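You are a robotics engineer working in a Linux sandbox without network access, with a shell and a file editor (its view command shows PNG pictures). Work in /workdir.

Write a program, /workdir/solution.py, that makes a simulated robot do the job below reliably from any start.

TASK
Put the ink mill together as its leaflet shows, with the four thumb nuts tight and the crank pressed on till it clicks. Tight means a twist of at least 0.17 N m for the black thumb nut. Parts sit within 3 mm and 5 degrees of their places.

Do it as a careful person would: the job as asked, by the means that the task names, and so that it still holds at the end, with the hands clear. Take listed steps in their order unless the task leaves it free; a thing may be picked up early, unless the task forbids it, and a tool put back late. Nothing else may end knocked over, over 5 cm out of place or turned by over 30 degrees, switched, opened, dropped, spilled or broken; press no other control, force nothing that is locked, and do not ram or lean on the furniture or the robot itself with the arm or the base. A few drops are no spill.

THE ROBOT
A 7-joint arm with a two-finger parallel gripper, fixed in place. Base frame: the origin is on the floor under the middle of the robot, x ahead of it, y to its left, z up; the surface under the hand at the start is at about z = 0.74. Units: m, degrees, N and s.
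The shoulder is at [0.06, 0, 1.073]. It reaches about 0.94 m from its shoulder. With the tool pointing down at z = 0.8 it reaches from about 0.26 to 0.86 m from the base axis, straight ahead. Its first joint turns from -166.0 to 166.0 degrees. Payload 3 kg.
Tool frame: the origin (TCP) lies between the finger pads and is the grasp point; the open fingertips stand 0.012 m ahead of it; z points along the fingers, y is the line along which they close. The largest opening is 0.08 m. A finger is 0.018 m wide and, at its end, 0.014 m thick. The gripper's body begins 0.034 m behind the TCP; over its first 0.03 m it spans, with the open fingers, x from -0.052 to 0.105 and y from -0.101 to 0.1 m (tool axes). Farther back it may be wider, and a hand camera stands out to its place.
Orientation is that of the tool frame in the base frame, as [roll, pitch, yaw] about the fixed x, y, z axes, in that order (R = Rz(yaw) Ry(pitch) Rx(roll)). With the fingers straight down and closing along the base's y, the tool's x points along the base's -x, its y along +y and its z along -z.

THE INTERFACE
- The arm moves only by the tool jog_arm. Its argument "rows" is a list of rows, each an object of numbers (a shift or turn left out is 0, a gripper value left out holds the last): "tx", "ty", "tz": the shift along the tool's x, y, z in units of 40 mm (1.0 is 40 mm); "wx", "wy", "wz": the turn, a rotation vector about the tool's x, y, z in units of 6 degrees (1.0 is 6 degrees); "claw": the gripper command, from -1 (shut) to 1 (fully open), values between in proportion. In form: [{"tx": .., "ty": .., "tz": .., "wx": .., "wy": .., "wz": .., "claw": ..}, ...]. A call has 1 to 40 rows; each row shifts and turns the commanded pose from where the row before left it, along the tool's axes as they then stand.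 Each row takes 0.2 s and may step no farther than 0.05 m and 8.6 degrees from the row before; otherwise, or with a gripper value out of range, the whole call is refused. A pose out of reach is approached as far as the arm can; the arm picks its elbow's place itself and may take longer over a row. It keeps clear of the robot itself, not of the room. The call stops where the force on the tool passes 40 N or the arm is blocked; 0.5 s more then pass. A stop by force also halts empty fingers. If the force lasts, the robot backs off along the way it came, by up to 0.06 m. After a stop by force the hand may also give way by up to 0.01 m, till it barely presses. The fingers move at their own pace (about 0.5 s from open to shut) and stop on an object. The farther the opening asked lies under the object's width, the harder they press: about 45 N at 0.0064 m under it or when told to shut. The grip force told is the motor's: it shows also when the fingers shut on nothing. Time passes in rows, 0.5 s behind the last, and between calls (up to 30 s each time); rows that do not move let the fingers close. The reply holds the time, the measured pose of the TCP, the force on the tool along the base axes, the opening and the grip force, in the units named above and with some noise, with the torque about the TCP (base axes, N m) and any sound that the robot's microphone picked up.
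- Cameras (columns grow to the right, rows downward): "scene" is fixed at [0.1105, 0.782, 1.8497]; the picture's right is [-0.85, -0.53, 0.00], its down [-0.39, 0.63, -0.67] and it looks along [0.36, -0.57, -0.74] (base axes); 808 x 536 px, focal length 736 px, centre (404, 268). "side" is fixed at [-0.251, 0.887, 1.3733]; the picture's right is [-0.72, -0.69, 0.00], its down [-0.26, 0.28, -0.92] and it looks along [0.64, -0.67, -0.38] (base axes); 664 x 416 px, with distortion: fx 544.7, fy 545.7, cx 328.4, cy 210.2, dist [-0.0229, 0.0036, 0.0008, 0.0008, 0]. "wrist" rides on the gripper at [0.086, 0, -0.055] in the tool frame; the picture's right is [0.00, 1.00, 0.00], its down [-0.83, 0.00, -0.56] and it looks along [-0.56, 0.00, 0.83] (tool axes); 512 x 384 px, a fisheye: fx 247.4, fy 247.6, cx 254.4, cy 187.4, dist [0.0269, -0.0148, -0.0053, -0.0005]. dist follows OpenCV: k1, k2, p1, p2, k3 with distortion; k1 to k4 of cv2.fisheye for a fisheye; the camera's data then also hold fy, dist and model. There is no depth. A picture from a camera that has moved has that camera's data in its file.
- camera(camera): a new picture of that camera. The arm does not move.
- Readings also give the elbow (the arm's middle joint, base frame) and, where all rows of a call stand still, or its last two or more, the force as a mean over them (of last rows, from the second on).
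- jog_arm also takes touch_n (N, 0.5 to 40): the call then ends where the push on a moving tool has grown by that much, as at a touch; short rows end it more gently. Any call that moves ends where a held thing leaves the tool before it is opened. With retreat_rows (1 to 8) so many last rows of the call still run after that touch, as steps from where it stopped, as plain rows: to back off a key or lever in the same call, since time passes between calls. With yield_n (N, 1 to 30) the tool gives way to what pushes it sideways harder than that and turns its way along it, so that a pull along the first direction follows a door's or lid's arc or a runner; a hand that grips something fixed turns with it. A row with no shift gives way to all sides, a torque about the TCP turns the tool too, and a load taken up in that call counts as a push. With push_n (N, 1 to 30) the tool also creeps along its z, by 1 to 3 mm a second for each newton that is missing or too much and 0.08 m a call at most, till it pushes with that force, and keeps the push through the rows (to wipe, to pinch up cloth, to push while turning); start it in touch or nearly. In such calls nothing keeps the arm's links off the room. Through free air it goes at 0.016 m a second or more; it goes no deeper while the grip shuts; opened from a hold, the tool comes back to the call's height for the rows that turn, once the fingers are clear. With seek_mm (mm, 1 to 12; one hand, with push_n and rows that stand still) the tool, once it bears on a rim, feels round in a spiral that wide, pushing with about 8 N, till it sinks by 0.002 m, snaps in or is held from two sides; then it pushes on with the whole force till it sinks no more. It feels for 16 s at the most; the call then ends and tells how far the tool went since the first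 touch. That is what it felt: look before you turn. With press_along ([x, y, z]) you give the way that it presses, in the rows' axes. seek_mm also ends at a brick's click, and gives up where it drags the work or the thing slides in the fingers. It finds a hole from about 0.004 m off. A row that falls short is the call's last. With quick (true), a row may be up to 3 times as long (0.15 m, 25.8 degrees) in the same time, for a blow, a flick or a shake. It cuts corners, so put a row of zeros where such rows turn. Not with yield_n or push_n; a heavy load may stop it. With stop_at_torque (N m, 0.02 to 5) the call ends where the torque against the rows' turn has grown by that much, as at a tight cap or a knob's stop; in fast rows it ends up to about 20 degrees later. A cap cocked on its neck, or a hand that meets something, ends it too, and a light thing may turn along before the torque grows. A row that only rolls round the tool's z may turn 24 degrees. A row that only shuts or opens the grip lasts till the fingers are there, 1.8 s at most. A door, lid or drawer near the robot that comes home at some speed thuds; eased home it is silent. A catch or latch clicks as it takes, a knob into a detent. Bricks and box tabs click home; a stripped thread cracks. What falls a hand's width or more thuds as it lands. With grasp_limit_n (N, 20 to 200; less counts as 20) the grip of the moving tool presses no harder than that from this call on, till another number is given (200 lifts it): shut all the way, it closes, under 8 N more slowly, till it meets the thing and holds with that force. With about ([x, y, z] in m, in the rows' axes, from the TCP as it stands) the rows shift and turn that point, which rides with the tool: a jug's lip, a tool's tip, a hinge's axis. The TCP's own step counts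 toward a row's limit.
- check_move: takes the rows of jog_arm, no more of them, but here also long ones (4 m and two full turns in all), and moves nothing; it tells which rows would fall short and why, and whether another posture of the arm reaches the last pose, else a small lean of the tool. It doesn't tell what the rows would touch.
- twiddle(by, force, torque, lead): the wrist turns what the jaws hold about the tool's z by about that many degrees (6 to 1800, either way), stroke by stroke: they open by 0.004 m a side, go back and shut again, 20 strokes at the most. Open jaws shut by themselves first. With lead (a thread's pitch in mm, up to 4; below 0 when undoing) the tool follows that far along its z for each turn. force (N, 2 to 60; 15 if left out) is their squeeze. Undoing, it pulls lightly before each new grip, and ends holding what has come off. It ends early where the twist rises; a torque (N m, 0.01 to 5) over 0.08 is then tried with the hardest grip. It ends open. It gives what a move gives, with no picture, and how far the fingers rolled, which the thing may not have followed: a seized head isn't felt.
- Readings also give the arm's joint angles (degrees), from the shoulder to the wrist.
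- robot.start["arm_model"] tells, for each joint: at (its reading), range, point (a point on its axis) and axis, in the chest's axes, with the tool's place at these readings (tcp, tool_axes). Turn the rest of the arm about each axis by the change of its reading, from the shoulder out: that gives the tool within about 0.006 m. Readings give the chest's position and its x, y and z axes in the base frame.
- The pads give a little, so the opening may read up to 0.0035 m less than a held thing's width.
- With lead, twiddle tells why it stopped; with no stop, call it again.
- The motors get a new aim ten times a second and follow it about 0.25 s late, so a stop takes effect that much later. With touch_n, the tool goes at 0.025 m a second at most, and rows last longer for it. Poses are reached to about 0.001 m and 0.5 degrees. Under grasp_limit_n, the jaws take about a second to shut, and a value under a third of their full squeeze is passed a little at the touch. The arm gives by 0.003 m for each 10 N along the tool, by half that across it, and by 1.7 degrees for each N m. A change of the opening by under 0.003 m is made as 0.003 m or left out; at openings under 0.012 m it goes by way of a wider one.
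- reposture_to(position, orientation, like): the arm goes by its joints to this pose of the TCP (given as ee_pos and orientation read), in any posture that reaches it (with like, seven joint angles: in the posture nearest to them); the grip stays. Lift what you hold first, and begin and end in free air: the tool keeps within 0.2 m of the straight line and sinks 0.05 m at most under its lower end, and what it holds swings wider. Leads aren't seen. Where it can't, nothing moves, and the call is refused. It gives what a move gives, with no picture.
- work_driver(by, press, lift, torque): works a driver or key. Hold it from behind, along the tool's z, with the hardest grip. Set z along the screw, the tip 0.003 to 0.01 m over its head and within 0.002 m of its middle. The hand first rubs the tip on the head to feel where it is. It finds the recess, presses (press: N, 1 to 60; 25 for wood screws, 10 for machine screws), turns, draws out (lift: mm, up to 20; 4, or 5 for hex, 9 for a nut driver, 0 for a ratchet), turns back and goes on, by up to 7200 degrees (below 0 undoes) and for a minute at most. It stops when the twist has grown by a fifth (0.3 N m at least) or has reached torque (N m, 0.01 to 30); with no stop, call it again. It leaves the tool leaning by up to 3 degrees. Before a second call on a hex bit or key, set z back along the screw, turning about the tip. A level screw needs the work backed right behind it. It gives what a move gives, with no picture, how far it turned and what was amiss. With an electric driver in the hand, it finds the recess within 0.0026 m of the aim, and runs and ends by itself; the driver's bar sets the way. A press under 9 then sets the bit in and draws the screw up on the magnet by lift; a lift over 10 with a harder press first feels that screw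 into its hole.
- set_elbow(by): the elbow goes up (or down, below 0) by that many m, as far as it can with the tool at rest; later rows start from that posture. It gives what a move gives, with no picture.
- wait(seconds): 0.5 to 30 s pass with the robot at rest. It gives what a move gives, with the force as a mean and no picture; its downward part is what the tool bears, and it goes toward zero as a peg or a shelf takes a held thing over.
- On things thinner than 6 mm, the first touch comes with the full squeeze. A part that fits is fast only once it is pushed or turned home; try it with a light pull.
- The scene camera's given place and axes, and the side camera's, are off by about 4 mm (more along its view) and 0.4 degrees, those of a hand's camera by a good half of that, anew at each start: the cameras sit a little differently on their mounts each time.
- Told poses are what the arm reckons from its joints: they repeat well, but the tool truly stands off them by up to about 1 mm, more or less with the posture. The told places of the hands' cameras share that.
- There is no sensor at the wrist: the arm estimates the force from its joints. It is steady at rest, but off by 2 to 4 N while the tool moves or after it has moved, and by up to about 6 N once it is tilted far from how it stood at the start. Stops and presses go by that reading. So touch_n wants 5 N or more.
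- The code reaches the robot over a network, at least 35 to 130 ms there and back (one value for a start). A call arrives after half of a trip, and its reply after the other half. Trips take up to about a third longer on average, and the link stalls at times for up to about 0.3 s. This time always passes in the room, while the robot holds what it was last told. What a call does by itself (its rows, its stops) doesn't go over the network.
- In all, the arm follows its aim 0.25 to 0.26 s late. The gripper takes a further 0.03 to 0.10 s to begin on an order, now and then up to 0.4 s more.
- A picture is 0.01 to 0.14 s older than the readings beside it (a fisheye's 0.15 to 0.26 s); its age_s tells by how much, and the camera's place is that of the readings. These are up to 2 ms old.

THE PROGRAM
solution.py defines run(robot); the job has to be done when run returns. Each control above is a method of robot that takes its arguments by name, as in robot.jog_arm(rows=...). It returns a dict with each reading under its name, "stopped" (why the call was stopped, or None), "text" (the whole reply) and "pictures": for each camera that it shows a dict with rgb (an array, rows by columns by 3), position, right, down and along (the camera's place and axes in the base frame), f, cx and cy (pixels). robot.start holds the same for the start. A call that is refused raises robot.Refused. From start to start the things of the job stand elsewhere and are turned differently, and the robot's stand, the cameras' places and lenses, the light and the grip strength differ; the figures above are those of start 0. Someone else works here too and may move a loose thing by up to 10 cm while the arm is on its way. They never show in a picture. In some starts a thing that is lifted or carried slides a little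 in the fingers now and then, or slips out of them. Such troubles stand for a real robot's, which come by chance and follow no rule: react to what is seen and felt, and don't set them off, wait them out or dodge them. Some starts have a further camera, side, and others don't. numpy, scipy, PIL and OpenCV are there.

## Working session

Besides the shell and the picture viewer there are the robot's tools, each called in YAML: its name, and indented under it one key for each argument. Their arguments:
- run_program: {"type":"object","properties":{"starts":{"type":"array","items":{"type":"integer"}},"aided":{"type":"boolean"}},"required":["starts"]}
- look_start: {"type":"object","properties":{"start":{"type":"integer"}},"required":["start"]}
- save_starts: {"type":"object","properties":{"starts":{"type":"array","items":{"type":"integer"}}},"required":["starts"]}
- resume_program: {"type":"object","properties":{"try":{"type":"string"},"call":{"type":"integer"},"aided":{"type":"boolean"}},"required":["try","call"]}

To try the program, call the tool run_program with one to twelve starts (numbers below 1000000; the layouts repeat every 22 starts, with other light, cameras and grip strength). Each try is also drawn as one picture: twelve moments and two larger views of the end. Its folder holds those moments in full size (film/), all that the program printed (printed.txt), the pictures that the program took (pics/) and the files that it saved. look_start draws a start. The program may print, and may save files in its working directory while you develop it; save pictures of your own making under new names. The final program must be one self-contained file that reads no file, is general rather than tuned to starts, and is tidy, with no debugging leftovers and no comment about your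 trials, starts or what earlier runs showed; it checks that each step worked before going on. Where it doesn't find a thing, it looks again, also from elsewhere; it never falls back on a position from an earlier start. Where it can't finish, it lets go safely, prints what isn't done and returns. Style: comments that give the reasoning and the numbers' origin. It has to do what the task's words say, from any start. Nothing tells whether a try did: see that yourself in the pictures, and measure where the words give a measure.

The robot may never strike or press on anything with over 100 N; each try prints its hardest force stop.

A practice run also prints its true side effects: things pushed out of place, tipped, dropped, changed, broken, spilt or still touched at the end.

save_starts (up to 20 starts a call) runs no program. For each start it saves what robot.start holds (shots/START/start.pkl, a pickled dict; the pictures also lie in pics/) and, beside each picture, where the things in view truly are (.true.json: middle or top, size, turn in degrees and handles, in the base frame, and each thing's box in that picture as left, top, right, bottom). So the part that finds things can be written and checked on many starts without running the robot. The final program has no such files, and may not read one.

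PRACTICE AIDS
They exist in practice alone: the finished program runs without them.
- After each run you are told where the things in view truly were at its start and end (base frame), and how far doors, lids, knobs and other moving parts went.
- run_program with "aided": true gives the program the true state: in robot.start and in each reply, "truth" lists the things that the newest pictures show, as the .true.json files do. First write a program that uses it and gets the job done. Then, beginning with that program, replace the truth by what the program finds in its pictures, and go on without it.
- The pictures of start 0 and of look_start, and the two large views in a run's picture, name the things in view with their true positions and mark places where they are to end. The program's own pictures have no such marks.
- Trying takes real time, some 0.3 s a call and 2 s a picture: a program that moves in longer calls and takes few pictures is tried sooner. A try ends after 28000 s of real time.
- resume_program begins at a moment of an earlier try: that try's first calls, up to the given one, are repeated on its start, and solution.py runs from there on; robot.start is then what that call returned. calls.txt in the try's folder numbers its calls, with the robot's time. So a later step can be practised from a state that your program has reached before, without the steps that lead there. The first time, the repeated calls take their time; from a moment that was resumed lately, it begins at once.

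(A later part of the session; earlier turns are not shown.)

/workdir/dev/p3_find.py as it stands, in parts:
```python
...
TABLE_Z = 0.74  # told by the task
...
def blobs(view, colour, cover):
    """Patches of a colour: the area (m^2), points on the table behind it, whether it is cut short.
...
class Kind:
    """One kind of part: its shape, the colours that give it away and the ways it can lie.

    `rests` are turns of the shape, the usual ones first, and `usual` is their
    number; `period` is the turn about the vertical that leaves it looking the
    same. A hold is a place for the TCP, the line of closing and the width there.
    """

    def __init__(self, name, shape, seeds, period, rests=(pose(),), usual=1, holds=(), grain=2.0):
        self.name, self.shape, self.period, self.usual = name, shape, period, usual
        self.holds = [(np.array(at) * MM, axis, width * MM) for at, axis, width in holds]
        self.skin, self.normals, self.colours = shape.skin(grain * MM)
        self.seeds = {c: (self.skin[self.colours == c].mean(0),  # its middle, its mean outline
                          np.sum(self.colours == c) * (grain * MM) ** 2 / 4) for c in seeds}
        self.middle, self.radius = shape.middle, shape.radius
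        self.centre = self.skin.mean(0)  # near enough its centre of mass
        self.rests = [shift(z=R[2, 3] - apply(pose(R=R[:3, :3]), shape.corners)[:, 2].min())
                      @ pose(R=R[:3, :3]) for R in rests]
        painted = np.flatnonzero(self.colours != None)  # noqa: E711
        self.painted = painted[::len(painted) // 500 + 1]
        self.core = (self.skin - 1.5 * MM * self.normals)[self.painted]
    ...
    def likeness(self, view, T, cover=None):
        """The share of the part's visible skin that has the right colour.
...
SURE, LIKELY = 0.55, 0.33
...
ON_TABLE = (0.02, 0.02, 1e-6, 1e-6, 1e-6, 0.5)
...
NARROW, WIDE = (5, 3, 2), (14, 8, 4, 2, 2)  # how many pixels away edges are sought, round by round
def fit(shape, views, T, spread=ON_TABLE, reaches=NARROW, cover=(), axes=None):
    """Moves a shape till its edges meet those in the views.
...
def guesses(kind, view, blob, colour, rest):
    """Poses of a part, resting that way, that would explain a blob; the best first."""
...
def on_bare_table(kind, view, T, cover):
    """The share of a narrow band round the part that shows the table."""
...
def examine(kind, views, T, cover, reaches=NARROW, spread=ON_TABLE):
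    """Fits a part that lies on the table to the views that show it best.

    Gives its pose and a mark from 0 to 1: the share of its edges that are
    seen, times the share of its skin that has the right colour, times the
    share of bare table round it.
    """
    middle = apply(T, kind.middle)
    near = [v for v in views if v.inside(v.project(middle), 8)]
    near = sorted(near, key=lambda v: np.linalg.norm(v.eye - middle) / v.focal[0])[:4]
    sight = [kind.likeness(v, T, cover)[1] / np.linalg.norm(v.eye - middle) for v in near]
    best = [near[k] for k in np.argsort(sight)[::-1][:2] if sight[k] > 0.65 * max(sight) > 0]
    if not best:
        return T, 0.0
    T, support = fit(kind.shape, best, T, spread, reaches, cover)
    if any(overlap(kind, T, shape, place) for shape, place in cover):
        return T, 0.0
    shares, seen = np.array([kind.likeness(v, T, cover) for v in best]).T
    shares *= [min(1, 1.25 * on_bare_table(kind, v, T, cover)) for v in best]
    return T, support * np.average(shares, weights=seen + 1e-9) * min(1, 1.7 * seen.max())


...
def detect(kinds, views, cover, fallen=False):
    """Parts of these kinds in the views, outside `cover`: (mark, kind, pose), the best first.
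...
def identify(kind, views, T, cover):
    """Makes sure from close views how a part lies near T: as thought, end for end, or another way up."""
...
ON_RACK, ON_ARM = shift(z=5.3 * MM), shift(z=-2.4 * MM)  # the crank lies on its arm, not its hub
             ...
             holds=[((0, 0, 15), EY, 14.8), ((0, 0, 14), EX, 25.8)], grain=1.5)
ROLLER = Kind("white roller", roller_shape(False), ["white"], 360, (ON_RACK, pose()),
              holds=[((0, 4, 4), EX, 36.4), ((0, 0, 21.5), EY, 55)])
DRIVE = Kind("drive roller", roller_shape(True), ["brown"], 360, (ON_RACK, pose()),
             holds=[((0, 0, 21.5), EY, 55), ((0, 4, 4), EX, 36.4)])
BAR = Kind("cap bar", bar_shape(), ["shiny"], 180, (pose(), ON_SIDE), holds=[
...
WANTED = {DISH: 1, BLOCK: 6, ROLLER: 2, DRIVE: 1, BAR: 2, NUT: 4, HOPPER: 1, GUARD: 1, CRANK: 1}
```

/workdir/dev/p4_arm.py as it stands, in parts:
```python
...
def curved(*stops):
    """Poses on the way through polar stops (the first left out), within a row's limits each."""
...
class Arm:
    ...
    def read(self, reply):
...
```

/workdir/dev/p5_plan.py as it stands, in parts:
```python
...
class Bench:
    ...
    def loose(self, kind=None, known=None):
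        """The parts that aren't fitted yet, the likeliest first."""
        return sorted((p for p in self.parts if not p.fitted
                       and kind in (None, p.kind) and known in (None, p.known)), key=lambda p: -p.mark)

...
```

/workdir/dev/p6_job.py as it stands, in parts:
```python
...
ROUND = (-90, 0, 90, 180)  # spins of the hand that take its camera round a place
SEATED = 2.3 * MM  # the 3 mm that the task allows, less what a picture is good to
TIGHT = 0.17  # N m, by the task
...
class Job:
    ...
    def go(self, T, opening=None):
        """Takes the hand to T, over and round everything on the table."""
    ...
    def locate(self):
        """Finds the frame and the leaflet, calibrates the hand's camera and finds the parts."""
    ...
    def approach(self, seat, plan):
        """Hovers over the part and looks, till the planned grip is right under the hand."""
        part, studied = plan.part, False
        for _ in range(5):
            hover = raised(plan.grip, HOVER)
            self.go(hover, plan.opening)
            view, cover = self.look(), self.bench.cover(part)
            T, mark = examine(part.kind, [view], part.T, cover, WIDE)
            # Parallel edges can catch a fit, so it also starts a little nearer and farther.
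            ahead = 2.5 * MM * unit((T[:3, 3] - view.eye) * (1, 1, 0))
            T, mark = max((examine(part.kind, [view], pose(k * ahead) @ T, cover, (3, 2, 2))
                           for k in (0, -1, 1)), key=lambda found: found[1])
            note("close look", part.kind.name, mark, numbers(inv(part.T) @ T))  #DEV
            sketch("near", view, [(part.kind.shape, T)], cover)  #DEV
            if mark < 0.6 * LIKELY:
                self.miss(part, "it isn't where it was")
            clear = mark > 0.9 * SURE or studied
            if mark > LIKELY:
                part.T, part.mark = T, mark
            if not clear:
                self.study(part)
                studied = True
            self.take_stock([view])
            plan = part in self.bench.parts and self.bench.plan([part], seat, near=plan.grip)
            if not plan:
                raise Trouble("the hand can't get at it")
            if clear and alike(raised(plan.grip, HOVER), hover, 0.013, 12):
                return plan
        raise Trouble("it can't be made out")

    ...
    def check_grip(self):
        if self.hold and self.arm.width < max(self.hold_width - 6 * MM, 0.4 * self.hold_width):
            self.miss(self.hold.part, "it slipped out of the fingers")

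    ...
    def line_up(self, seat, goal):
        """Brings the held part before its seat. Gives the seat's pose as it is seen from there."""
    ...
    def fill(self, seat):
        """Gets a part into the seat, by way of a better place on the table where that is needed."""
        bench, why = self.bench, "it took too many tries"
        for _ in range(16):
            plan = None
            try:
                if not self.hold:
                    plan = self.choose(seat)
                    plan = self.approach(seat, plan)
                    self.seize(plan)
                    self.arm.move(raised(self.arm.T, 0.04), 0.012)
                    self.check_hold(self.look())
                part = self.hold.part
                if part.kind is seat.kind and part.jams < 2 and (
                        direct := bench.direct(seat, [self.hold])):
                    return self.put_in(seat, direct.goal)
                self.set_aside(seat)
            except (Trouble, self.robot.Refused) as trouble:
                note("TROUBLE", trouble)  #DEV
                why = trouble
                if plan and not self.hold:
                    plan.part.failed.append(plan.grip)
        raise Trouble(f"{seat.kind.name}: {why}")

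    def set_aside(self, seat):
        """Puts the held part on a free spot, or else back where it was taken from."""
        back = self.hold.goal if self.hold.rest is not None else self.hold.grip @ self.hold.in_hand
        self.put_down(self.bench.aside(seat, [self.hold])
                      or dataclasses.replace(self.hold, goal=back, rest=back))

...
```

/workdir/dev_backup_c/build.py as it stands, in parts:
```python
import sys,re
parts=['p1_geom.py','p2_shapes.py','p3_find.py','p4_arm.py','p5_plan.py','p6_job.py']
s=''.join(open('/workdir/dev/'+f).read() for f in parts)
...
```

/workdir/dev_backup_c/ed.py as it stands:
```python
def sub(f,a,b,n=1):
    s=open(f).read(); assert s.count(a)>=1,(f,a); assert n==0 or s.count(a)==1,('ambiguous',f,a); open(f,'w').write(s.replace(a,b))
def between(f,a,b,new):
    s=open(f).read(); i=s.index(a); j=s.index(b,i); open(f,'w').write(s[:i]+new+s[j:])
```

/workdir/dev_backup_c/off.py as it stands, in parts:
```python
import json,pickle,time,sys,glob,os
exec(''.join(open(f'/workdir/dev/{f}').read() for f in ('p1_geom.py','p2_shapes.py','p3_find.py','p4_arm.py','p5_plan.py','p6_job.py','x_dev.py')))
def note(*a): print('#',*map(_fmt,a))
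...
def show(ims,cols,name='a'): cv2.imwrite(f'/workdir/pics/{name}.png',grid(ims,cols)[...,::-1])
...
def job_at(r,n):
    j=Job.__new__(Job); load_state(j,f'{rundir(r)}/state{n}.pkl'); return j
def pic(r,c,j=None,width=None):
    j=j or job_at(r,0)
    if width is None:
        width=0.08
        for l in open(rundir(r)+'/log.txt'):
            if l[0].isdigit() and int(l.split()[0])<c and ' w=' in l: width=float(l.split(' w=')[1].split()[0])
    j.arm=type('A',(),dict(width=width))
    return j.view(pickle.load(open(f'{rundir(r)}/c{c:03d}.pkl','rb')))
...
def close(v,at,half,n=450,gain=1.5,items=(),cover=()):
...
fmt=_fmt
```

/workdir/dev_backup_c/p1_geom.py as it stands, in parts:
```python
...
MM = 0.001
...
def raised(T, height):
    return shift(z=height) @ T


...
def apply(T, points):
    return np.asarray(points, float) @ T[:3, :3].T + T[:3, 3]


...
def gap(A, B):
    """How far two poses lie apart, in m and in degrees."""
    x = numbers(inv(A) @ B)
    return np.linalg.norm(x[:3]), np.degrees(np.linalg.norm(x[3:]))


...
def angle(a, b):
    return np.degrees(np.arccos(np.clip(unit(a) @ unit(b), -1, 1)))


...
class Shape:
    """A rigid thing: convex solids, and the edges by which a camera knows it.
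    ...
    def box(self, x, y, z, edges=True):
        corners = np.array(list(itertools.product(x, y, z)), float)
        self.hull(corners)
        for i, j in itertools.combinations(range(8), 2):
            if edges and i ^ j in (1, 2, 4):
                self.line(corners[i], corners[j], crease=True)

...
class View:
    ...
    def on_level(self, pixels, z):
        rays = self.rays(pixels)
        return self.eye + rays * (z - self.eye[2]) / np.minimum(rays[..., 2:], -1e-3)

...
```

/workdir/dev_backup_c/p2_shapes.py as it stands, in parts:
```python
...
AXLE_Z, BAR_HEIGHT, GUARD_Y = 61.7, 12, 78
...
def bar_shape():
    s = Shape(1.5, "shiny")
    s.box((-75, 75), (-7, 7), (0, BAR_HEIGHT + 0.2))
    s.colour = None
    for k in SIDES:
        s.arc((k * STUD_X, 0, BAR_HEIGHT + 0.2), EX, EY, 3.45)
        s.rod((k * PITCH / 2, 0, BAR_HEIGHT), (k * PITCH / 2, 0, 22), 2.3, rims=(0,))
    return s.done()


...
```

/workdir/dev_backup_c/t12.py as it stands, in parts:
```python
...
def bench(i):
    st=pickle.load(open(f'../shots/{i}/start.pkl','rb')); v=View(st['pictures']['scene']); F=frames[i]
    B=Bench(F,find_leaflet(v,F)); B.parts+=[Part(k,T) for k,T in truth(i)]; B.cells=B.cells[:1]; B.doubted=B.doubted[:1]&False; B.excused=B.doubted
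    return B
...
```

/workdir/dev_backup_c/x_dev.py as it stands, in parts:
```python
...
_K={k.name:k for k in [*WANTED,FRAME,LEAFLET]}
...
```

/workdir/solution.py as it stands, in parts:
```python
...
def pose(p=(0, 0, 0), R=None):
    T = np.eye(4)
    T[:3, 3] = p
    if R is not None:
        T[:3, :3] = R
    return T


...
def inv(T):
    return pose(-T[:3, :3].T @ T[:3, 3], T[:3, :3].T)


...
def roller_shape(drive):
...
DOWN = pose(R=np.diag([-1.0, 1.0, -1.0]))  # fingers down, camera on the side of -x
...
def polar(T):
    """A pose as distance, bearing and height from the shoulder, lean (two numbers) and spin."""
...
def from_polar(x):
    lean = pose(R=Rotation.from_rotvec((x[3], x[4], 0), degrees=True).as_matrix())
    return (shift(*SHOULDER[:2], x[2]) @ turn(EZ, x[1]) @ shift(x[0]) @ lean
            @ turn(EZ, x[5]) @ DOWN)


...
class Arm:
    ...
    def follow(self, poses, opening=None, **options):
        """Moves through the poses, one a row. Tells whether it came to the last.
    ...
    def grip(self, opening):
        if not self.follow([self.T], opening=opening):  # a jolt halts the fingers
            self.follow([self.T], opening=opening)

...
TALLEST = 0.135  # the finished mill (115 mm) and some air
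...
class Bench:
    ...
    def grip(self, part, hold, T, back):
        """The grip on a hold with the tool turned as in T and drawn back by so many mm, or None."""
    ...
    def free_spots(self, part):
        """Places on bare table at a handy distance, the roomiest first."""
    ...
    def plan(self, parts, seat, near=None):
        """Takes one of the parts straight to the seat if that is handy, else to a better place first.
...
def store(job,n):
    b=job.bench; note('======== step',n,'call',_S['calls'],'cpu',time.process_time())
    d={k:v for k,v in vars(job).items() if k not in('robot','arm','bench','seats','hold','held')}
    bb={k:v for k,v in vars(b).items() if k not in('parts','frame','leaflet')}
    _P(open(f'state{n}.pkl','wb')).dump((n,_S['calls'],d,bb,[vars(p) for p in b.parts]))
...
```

```bash
cd /workdir/dev; cat > t.py <<'EOF'
exec(open('off.py').read())
import re
from multiprocessing import Pool
jobs=[]
for d in sorted(glob.glob('/workdir/runs/02[02]*')):
    r=d.split('/')[-1]; step=None; cs=[]
    for l in open(d+'/log.txt'):
        if '====' in l: step=int(l.split()[3])
        if l.endswith('camera\n'): cs.append(int(l.split()[0]))
        if l.startswith('# studied') and step is not None and cs[-1]-cs[-2]<4:
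            name=re.match(r'# studied ([a-z ]+) ([\d.]+)',l)
            if float(name[2])>0.3: jobs.append((r,step,tuple(cs[-2:]),name[1],float(name[2])))
seen={}; J=[]
for x in jobs:
    k=(x[0],x[3]); seen[k]=seen.get(k,0)+1
    if seen[k]<=(3 if x[3]!='guard' else 1) and not(x[3]=='guard' and int(x[0][-2:])%3): J.append(x)
def work(x):
    global ON_TABLE
    r,step,cs,name,m=x; j=job_at(r,step); kind=_K[name]
    vs=[pic(r,c,j,0.08) for c in cs]
    aim=np.mean([v.on_level(np.array([254.,190]),TABLE_Z) for v in vs],0)
    cover=[(p.kind.shape,p.T) for p in j.bench.parts if not(p.kind is kind and not p.fitted and np.linalg.norm((p.T[:3,3]-aim)[:2])<0.12)]
    out=[]
    cands=[]
    for v in vs:
      for colour in kind.seeds:
        for area,blob,cut in blobs(v,colour,cover):
            if 0.2<area/kind.seeds[colour][1]<2.5 and np.linalg.norm(blob.mean(0)-aim)<0.15:
                for rest in kind.rests: cands+=guesses(kind,v,blob,colour,rest)
    for z in (1e-6,0.5*MM,1*MM):
        f=sorted(((examine(kind,vs,T,cover,NARROW,(0.02,0.02,z,1e-6,1e-6,0.5)),T) for T in cands),key=lambda f:-f[0][1])
        if not f: continue
        (T,best),T0=f[0]
        other=[mm for (U,mm),_ in f if angle(U[2,:3],T[2,:3])>30 or (kind.period==360 and gap(U,T)[1]>30)]
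        out.append('%.2f/%.2f dz%.1f'%(best,max(other,default=0),(T-T0)[2,3]/MM))
    return f'{name:14s} {r} {cs} {m} '+'  '.join(out)
with Pool(2) as p:
    for l in sorted(p.map(work,J)): print(l)
EOF
time python t.py
```

```text
bearing block  020_start25 (139, 141) 0.829 0.83/0.70 dz-0.0  0.88/0.71 dz-0.7  0.88/0.71 dz-0.8
bearing block  020_start31 (51, 53) 0.669 0.66/0.59 dz-0.0  0.84/0.60 dz-1.2  0.83/0.60 dz-1.3
bearing block  020_start36 (137, 139) 0.843 0.85/0.70 dz-0.0  0.89/0.71 dz-0.8  0.88/0.71 dz-0.8
bearing block  020_start37 (104, 106) 0.742 0.74/0.65 dz-0.0  0.83/0.65 dz-0.9  0.83/0.65 dz-1.0
bearing block  020_start39 (77, 79) 0.768 0.77/0.67 dz-0.0  0.82/0.67 dz-0.6  0.83/0.67 dz-0.7
bearing block  020_start40 (138, 140) 0.633 0.60/0.56 dz-0.0  0.79/0.63 dz-1.2  0.79/0.63 dz-1.2
bearing block  022_start48 (130, 132) 0.719 0.71/0.71 dz-0.0  0.89/0.70 dz-0.9  0.89/0.70 dz-1.0
bearing block  022_start49 (148, 150) 0.805 0.80/0.71 dz-0.0  0.92/0.70 dz-0.9  0.92/0.70 dz-0.9
bearing block  022_start49 (53, 55) 0.689 0.98/0.88 dz-0.0  0.98/0.89 dz-0.8  0.98/0.90 dz-1.4
bearing block  022_start51 (63, 65) 0.704 0.65/0.65 dz-0.0  0.90/0.73 dz-1.6  0.90/0.72 dz-1.7
bearing block  022_start51 (79, 81) 0.811 0.86/0.76 dz-0.0  0.90/0.75 dz-0.7  0.90/0.76 dz-1.1
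bearing block  022_start51 (95, 98) 0.705 0.83/0.72 dz-0.0  0.89/0.72 dz-1.5  0.89/0.72 dz-1.5
cap bar        020_start25 (253, 255) 0.886 0.89/0.51 dz-0.0  0.89/0.55 dz-0.2  0.89/0.54 dz-0.3
cap bar        020_start31 (215, 217) 0.904 0.89/0.43 dz-0.0  0.91/0.52 dz-0.7  0.91/0.55 dz-0.7
cap bar        022_start45 (201, 203) 0.516 
cap bar        022_start45 (239, 241) 0.894 0.89/0.53 dz-0.0  0.89/0.55 dz-0.3  0.89/0.57 dz-0.3
cap bar        022_start45 (265, 267) 0.533 0.13/0.00 dz0.0  0.14/0.13 dz0.6  0.14/0.13 dz1.7
cap bar        022_start50 (265, 267) 0.907 0.90/0.51 dz-0.0  0.91/0.54 dz-0.4  0.91/0.57 dz-0.4
cap bar        022_start50 (292, 294) 0.718 0.71/0.36 dz-0.0  0.73/0.38 dz-0.9  0.73/0.38 dz-1.0
crank          020_start41 (914, 916) 0.757 0.75/0.34 dz0.0  0.78/0.34 dz0.2  0.79/0.34 dz0.3
crank          020_start41 (930, 932) 0.767 0.77/0.37 dz0.0  0.77/0.37 dz0.1  0.77/0.37 dz0.1
dish           020_start35 (22, 24) 0.613 0.52/0.00 dz-0.0  0.76/0.00 dz-1.6  0.76/0.00 dz-1.8
dish           020_start38 (23, 25) 0.55 0.54/0.00 dz-0.0  0.59/0.00 dz-1.1  0.63/0.00 dz-1.4
dish           020_start40 (35, 37) 0.586 0.59/0.00 dz-0.0  0.70/0.00 dz-2.0  0.69/0.00 dz-2.1
dish           022_start50 (22, 24) 0.515 0.52/0.00 dz-0.0  0.60/0.00 dz-1.9  0.61/0.00 dz-2.1
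drive roller   020_start30 (168, 170) 0.466 0.39/0.13 dz-0.0  0.58/0.13 dz3.4  0.60/0.13 dz3.7
drive roller   020_start30 (184, 186) 0.507 0.44/0.10 dz-0.0  0.64/0.10 dz-1.4  0.64/0.11 dz-1.5
drive roller   020_start35 (174, 176) 0.574 0.24/0.18 dz0.0  0.65/0.18 dz3.8  0.67/0.20 dz4.0
drive roller   020_start36 (184, 186) 0.496 0.47/0.16 dz-0.0  0.65/0.16 dz-1.4  0.64/0.15 dz-1.5
drive roller   022_start50 (192, 194) 0.371 0.35/0.14 dz-0.0  0.46/0.15 dz-1.6  0.46/0.15 dz-1.7
drive roller   022_start50 (221, 223) 0.372 0.36/0.12 dz-0.0  0.46/0.12 dz-1.4  0.45/0.12 dz-1.6
drive roller   022_start50 (237, 239) 0.411 0.40/0.13 dz-0.0  0.51/0.14 dz-1.3  0.51/0.14 dz-1.4
drive roller   022_start52 (173, 175) 0.618 0.61/0.21 dz-0.0  0.72/0.22 dz-1.1  0.72/0.22 dz-1.1
drive roller   022_start53 (171, 173) 0.619 0.28/0.18 dz0.0  0.61/0.19 dz4.5  0.65/0.19 dz5.0
guard          020_start30 (955, 957) 0.748 0.75/0.19 dz-0.0  0.85/0.19 dz-1.3  0.86/0.21 dz-1.4
guard          020_start33 (725, 727) 0.697 0.29/0.12 dz-0.0  0.29/0.18 dz-0.1  0.29/0.18 dz-0.2
guard          020_start36 (758, 761) 0.719 0.56/0.33 dz-0.0  0.88/0.51 dz-1.6  0.88/0.51 dz-1.6
guard          020_start39 (890, 892) 0.761 0.76/0.15 dz-0.0  0.93/0.16 dz-1.8  0.93/0.23 dz-2.0
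guard          022_start21 (983, 985) 0.79 0.79/0.23 dz-0.0  0.94/0.23 dz-1.4  0.93/0.24 dz-1.6
guard          022_start48 (728, 730) 0.667 0.58/0.31 dz-0.0  0.84/0.45 dz-1.1  0.85/0.46 dz-1.1
hopper         020_start36 (738, 740) 0.736 0.64/0.14 dz-0.0  0.90/0.13 dz-1.5  0.90/0.13 dz-1.5
hopper         022_start44 (714, 716) 0.8 0.80/0.17 dz-0.0  0.92/0.18 dz-0.9  0.92/0.18 dz-1.0
thumb nut      020_start28 (510, 512) 0.787 0.39/0.35 dz-0.0  0.44/0.36 dz-1.6  0.52/0.50 dz-2.5
thumb nut      020_start28 (635, 637) 0.761 0.75/0.38 dz-0.0  0.96/0.37 dz-1.1  0.95/0.54 dz-1.3
thumb nut      020_start35 (597, 599) 0.738 0.74/0.34 dz-0.0  0.88/0.42 dz-1.0  0.89/0.55 dz-1.1
thumb nut      020_start36 (611, 613) 0.75 0.63/0.47 dz-0.0  0.88/0.53 dz-1.3  0.91/0.73 dz-1.6
thumb nut      020_start40 (617, 619) 0.835 0.83/0.34 dz-0.0  0.88/0.50 dz-0.5  0.89/0.54 dz-0.6
thumb nut      020_start41 (655, 657) 0.636 0.64/0.41 dz-0.0  0.64/0.53 dz-0.5  0.68/0.54 dz-1.0
thumb nut      022_start20 (477, 479) 0.853 0.85/0.48 dz-0.0  0.95/0.55 dz-0.8  0.95/0.66 dz-1.0
thumb nut      022_start20 (598, 600) 0.738 0.74/0.36 dz-0.0  0.88/0.45 dz-1.0  0.90/0.58 dz-1.1
thumb nut      022_start46 (549, 551) 0.709 0.72/0.36 dz-0.0  0.86/0.42 dz-1.1  0.87/0.57 dz-1.3
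white roller   020_start33 (165, 167) 0.715 0.72/0.38 dz-0.0  0.79/0.41 dz-1.0  0.78/0.41 dz-1.0
white roller   022_start50 (138, 140) 0.676 0.67/0.33 dz-0.0  0.72/0.39 dz-1.1  0.74/0.40 dz4.1
white roller   022_start50 (157, 159) 0.466 0.42/0.24 dz-0.0  0.59/0.30 dz3.2  0.59/0.30 dz3.4
white roller   022_start50 (173, 175) 0.539 0.53/0.30 dz-0.0  0.68/0.41 dz-1.4  0.68/0.40 dz-1.5
real	0m53.586s
user	1m37.047s
sys	0m0.936s
```

```bash
cd /workdir/dev; cat > t18.py <<'EOF'
exec(open('off.py').read())
from multiprocessing import Pool
def note(*a): pass
def work(d):
    r=d.split('/')[-1]; j=job_at(r,0); cs=[]
    for l in open(d+'/log.txt'):
        if l.endswith('camera\n'): cs.append(int(l.split()[0]))
        if l.startswith('# calibrated'): k=len(cs)-4
        if '====' in l: break
    vs=[pic(r,c,j,0.08) for c in cs[k:]]
    b=j.bench; old=[(p.kind,p.T) for p in b.loose()]
    f=detect(list(WANTED),vs,[(p.kind.shape,p.T) for p in b.parts[:2]])
    true=[];false=[]
    for kind,n in WANTED.items():
        ms=[m for m,k,T in f if k is kind and np.linalg.norm((T-b.frame.T)[:2,3])<0.62]
        true+=[(m,kind.name) for m in (ms+[0]*6)[:n]]; false+=[(m,kind.name) for m in ms[n:]]
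    return f"{r} lowest {fmt(sorted(true)[:3])} false {fmt(sorted(false)[::-1][:2])}"
with Pool(2) as p:
    for l in p.map(work,[d for d in sorted(glob.glob('/workdir/runs/02[02]*')) if '51' not in d][::2]): print(l)
EOF
python t18.py; python - <<'EOF'
from ed import *
sub('p3_find.py','''    T, support = fit(kind.shape, best, T, spread, reaches, cover)
''','''    # Rounded edges look up to 1.5 mm lower than they are, which a second view notices.
    level, spread = T[2, 3], np.maximum(spread, (0, 0, 0.5 * MM * (len(best) - 1), 0, 0, 0))
    T, support = fit(kind.shape, best, T, spread, reaches, cover)
''')
sub('p3_find.py','''    return T, support * np.average(shares, weights=seen + 1e-9) * min(1, 1.7 * seen.max())
''','''    return (raised(T, np.clip(level - T[2, 3], 0, 1.5 * MM)),
            support * np.average(shares, weights=seen + 1e-9) * min(1, 1.7 * seen.max()))
''')
sub('p2_shapes.py','''    s = Shape(1.5, "shiny")
    s.box((-75, 75), (-7, 7), (0, BAR_HEIGHT + 0.2))
    s.colour = None
''','''    s = Shape(2.0, "shiny")
    s.box((-75, 75), (-6.8, 6.8), (0, BAR_HEIGHT + 0.2))
    s.colour, s.spacing = None, 0.7 * MM  # only the pins and the holes tell which side is up
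''')
EOF
python t18.py
```

```text
020_start25 lowest ((0.601 drive roller) (0.628 dish) (0.718 white roller)) false ((0.423 thumb nut) (0.287 crank))
020_start30 lowest ((0.441 drive roller) (0.504 cap bar) (0.539 thumb nut)) false ((0.368 cap bar) (0.26 thumb nut))
020_start33 lowest ((0.5 drive roller) (0.648 white roller) (0.65 cap bar)) false ((0.468 cap bar) (0.225 bearing block))
020_start36 lowest ((0.482 drive roller) (0.595 bearing block) (0.628 bearing block)) false ((0.276 crank) (0.262 bearing block))
020_start38 lowest ((0.515 dish) (0.543 white roller) (0.565 white roller)) false ((0.221 crank) (0.203 thumb nut))
020_start40 lowest ((0.506 bearing block) (0.536 crank) (0.551 drive roller)) false ((0.404 cap bar) (0.287 bearing block))
022_start20 lowest ((0.469 cap bar) (0.511 cap bar) (0.549 drive roller)) false ((0.347 thumb nut) (0.347 thumb nut))
022_start44 lowest ((0.586 drive roller) (0.597 dish) (0.707 bearing block)) false ((0.321 crank) (0.285 thumb nut))
022_start46 lowest ((0.608 drive roller) (0.69 white roller) (0.735 bearing block)) false ((0.407 crank) (0.364 cap bar))
022_start48 lowest ((0.505 drive roller) (0.583 white roller) (0.607 white roller)) false ((0.251 thumb nut) (0.22 drive roller))
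022_start50 lowest ((0.368 drive roller) (0.512 white roller) (0.519 dish)) false ((0.248 thumb nut))
022_start53 lowest ((0.496 drive roller) (0.565 white roller) (0.622 dish)) false ((0.273 bearing block) (0.245 crank))
020_start25 lowest ((0.625 drive roller) (0.721 white roller) (0.751 bearing block)) false ((0.423 thumb nut) (0.282 crank))
020_start30 lowest ((0.447 drive roller) (0.519 thumb nut) (0.541 cap bar)) false ((0.341 cap bar) (0.268 cap bar))
020_start33 lowest ((0.532 drive roller) (0.641 white roller) (0.669 cap bar)) false ((0.431 cap bar) (0.231 bearing block))
020_start36 lowest ((0.506 drive roller) (0.667 bearing block) (0.714 white roller)) false ((0.265 bearing block) (0.263 crank))
020_start38 lowest ((0.537 dish) (0.586 white roller) (0.607 drive roller)) false ((0.229 crank) (0.224 thumb nut))
020_start40 lowest ((0.51 bearing block) (0.572 crank) (0.596 drive roller)) false ((0.401 cap bar) (0.294 bearing block))
022_start20 lowest ((0.571 drive roller) (0.643 dish) (0.668 bearing block)) false ((0.347 thumb nut) (0.338 thumb nut))
022_start44 lowest ((0.57 drive roller) (0.718 bearing block) (0.734 guard)) false ((0.28 thumb nut) (0.276 crank))
022_start46 lowest ((0.587 drive roller) (0.761 white roller) (0.773 dish)) false ((0.409 crank) (0.285 crank))
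022_start48 lowest ((0.527 drive roller) (0.646 white roller) (0.693 crank)) false ((0.231 drive roller) (0.215 crank))
022_start50 lowest ((0.401 drive roller) (0.509 dish) (0.528 white roller)) false ((0.231 thumb nut))
022_start53 lowest ((0.567 drive roller) (0.598 dish) (0.61 white roller)) false ((0.277 crank) (0.272 bearing block))
```

```bash
cd /workdir/dev; cat > t.py <<'EOF'
exec(open('off.py').read())
ims=[]
for r,step,cs in (('022_start50',9,(221,223)),('020_start30',9,(184,186))):
    j=job_at(r,step); b=j.bench; p=b.loose(DRIVE)[0]; cover=b.cover(p)
    vs=[pic(r,c,j,0.08) for c in cs]
    T,m=identify(DRIVE,vs,p.T,cover)
    T,s=fit(DRIVE.shape,vs,T,(0.02,0.02,0.5*MM,1e-6,1e-6,0.5),NARROW,cover)
    print(m,s,[DRIVE.likeness(v,T,cover) for v in vs],[on_bare_table(DRIVE,v,T,cover) for v in vs])
    for v in vs: ims.append(close(v,apply(T,DRIVE.middle),0.09,n=600,gain=1.3,items=[(DRIVE.shape,T)]))
show(ims,2)
EOF
python t.py
```

```text
# identify ((0.457 0) (0.259 0) (0.458 0))
0.4576394263879199 0.6441269581083263 [(np.float64(0.7174849224664361), np.float64(1.0)), (np.float64(0.8904043180441437), np.float64(0.9204012036759075))] [np.float64(0.7090909090909091), np.float64(0.704225352112676)]
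# identify ((0.641 0) (0.363 0) (0.641 0))
0.6414146464232512 0.7568674904704348 [(np.float64(0.9541673515225446), np.float64(1.0)), (np.float64(0.9474590580666727), np.float64(0.9450067706857344))] [np.float64(0.7014925373134329), np.float64(0.7162162162162162)]
```

View /workdir/pics/a.png

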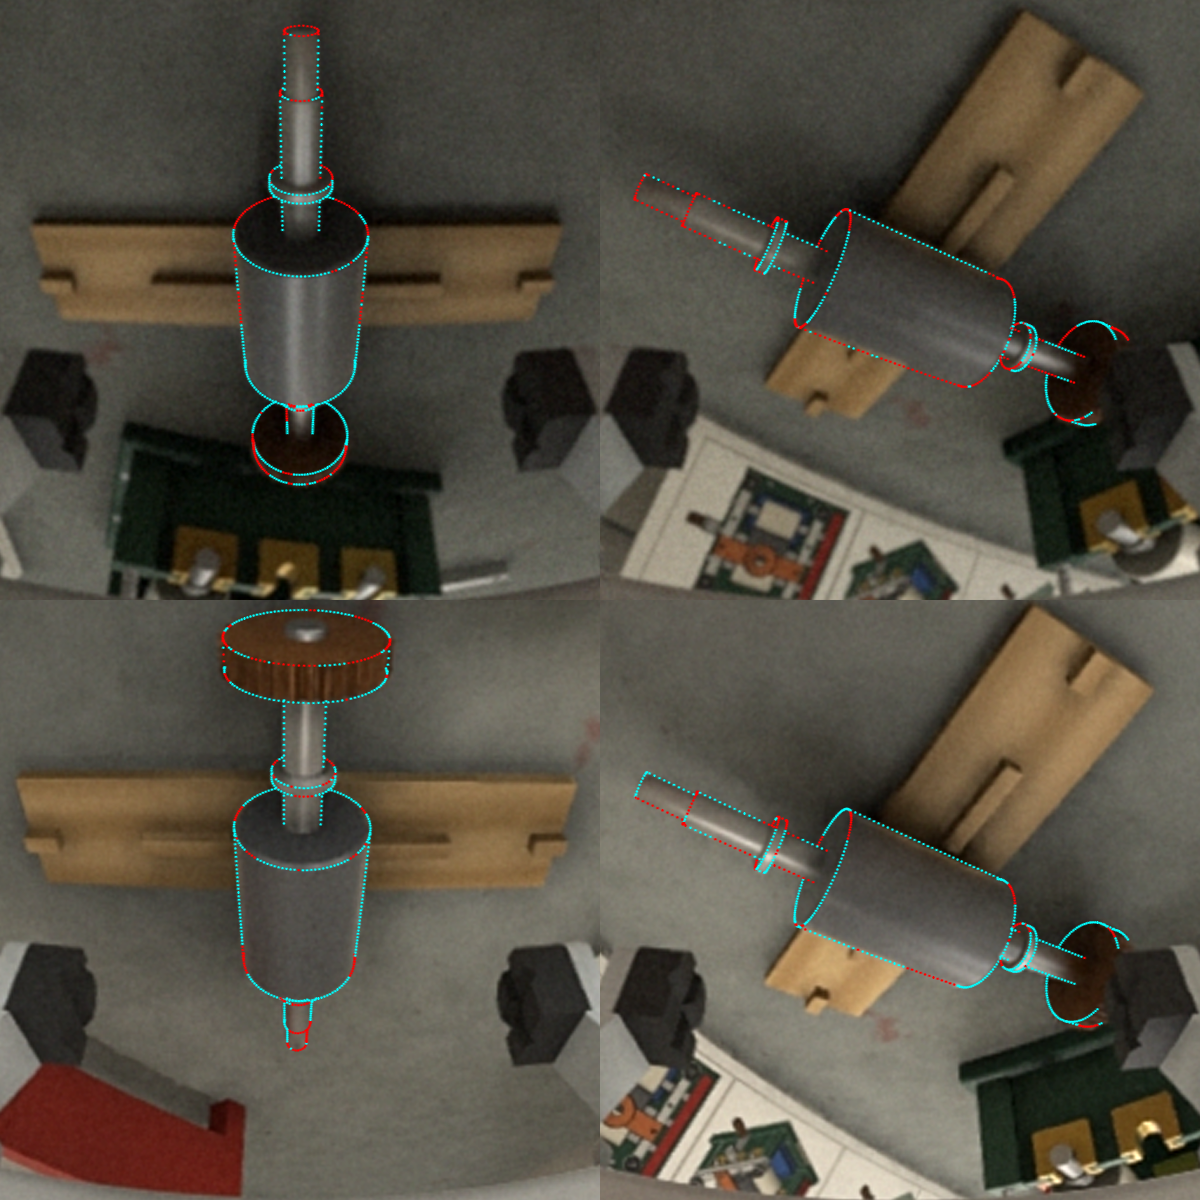

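```bash
cd /workdir/dev; python - <<'EOF'
from ed import *
sub('p3_find.py','''    same. A hold is a place for the TCP, the line of closing and the width there.
    """

    def __init__(self, name, shape, seeds, period, rests=(pose(),), usual=1, holds=(), grain=2.0):
        self.name, self.shape, self.period, self.usual = name, shape, period, usual
''','''    same. A hold is a place for the TCP, the line of closing and the width there.
    `plain` tells how plainly the part stands out where it usually lies.
    """

    def __init__(self, name, shape, seeds, period, rests=(pose(),), usual=1, holds=(), grain=2.0,
                 plain=1.0):
        self.name, self.shape, self.period, self.usual, self.plain = name, shape, period, usual, plain
''')
sub('p3_find.py','''* min(1, 1.7 * seen.max()))''','''* min(1, 1.7 * seen.max()) / kind.plain)''')
sub('p3_find.py','''ROLLER = Kind("white roller", roller_shape(False), ["white"], 360, (ON_RACK, pose()),
              holds=''','''# The rollers lie on a wooden rack, and the drive roller is as grey as the table.
ROLLER = Kind("white roller", roller_shape(False), ["white"], 360, (ON_RACK, pose()), plain=0.9,
              holds=''')
sub('p3_find.py','''["brown"], 360, (ON_RACK, pose()),
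''','''["brown"], 360, (ON_RACK, pose()), plain=0.8,
''')
sub('p6_job.py','''        part, studied = plan.part, False
''','''        part, studied = plan.part, False
''')
sub('p6_job.py','''            clear = mark > 0.9 * SURE or studied
''','''            clear = studied or mark > 0.9 * SURE and len(part.failed) % 2 == 0
''')
EOF
cat build.py; cat inj_a.py; cat > inj_drop.py <<'EOF'
ORDER=(17,10,0,16,1,12,7,9,18,11,2,13)
def experiment(job, steps):
    job.locate(); store(job,0)
    rng=np.random.default_rng(int(abs(job.mount[0,3])*1e7))
    bench,arm=job.bench,job.arm
    state={}
    def put_in(seat,goal):
        part=job.hold.part
        if not state['dropped']:
            state['dropped']=True
            spot=bench.free_spots(part)[0]
            hang=arm.T[2,3]-apply(arm.T@job.hold.in_hand,part.kind.shape.corners)[:,2].min()
            x=polar(arm.T); x[:3]=polar(pose(spot)@DOWN)[:3]; x[2]=TABLE_Z+TALLEST+hang; x[5]=np.clip(x[5]+rng.uniform(-60,60),-80,170)
            job.go(from_polar(x))
            y=x.copy(); y[3:5]+=rng.uniform(-25,25,2); y[0]-=0.02
            arm.follow(curved(x,y),min(0.08,arm.width+0.006)); arm.grip(0.08); arm.grip(0)
            note('INJECTED drop',part.kind.name,apply(inv(bench.frame.T),spot))
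            job.check_grip()
        job.line_up(seat,goal)
        note('RECOVERED',part.kind.name)
        job.set_aside(seat); part.fitted=True
    job.put_in=put_in
    for n in ORDER:
        store(job,n); state['dropped']=False
        try: job.fill(steps[n])
        except Trouble as t:
            print('FAILED',n,t); note('FAILED',n,t)
            with contextlib.suppress(Trouble):
                if job.hold: job.set_aside(steps[n])
    return True
EOF
sed -i 's/for _ in range(16):/for _ in range(TRIES):/' p6_job.py; sed -i 's/^SEATED = 2.3/TRIES = 16  # for one seat; standing a fallen part up may take several\nSEATED = 2.3/' p6_job.py; echo "TRIES=8" >> inj_drop.py; python build.py inj_drop.py; python -c "import ast;ast.parse(open('/workdir/solution.py').read())"
```

```text
import sys,re
parts=['p1_geom.py','p2_shapes.py','p3_find.py','p4_arm.py','p5_plan.py','p6_job.py']
s=''.join(open('/workdir/dev/'+f).read() for f in parts)
if sys.argv[1:]==['final']:
    s=''.join(l[4:].replace('  #UNDENT','') if '#UNDENT' in l else l for l in s.splitlines(True) if not l.rstrip().endswith('#DEV'))
else:
    extra=[open(a).read() for a in sys.argv[1:] if a.endswith('.py')]; sys.argv=[a for a in sys.argv if a==sys.argv[0] or not a.endswith('.py')]
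    resume=f'/workdir/runs/{sys.argv[1]}/state{sys.argv[2]}.pkl' if sys.argv[1:] else None
    s+=open('/workdir/dev/x_dev.py').read()+f'RESUME={resume!r}\n'+''.join(extra)
    if resume or extra: s=s.replace('View(robot.start["pictures"]["wrist"]).told','(View(robot.start["pictures"]["wrist"]).told if "wrist" in robot.start["pictures"] else pose())')
    if resume:
        ns={}; exec(s,ns); print('resume at call',ns['_U'](open(resume,'rb')).load()[1])
open('/workdir/solution.py','w').write(s); compile(s,'solution.py','exec')
_ease=Job.ease_in; _n=[0]
def _bad(self,seat,place):
    if seat.kind is HOPPER and _n[0]<1:
        _n[0]+=1
        place=about(apply(place,(0,0.054,0)),turn(EZ,11))@place
        self.arm.move(raised(place@inv(self.hold.in_hand),0.025))
    return _ease(self,seat,place)
Job.ease_in=_bad
```

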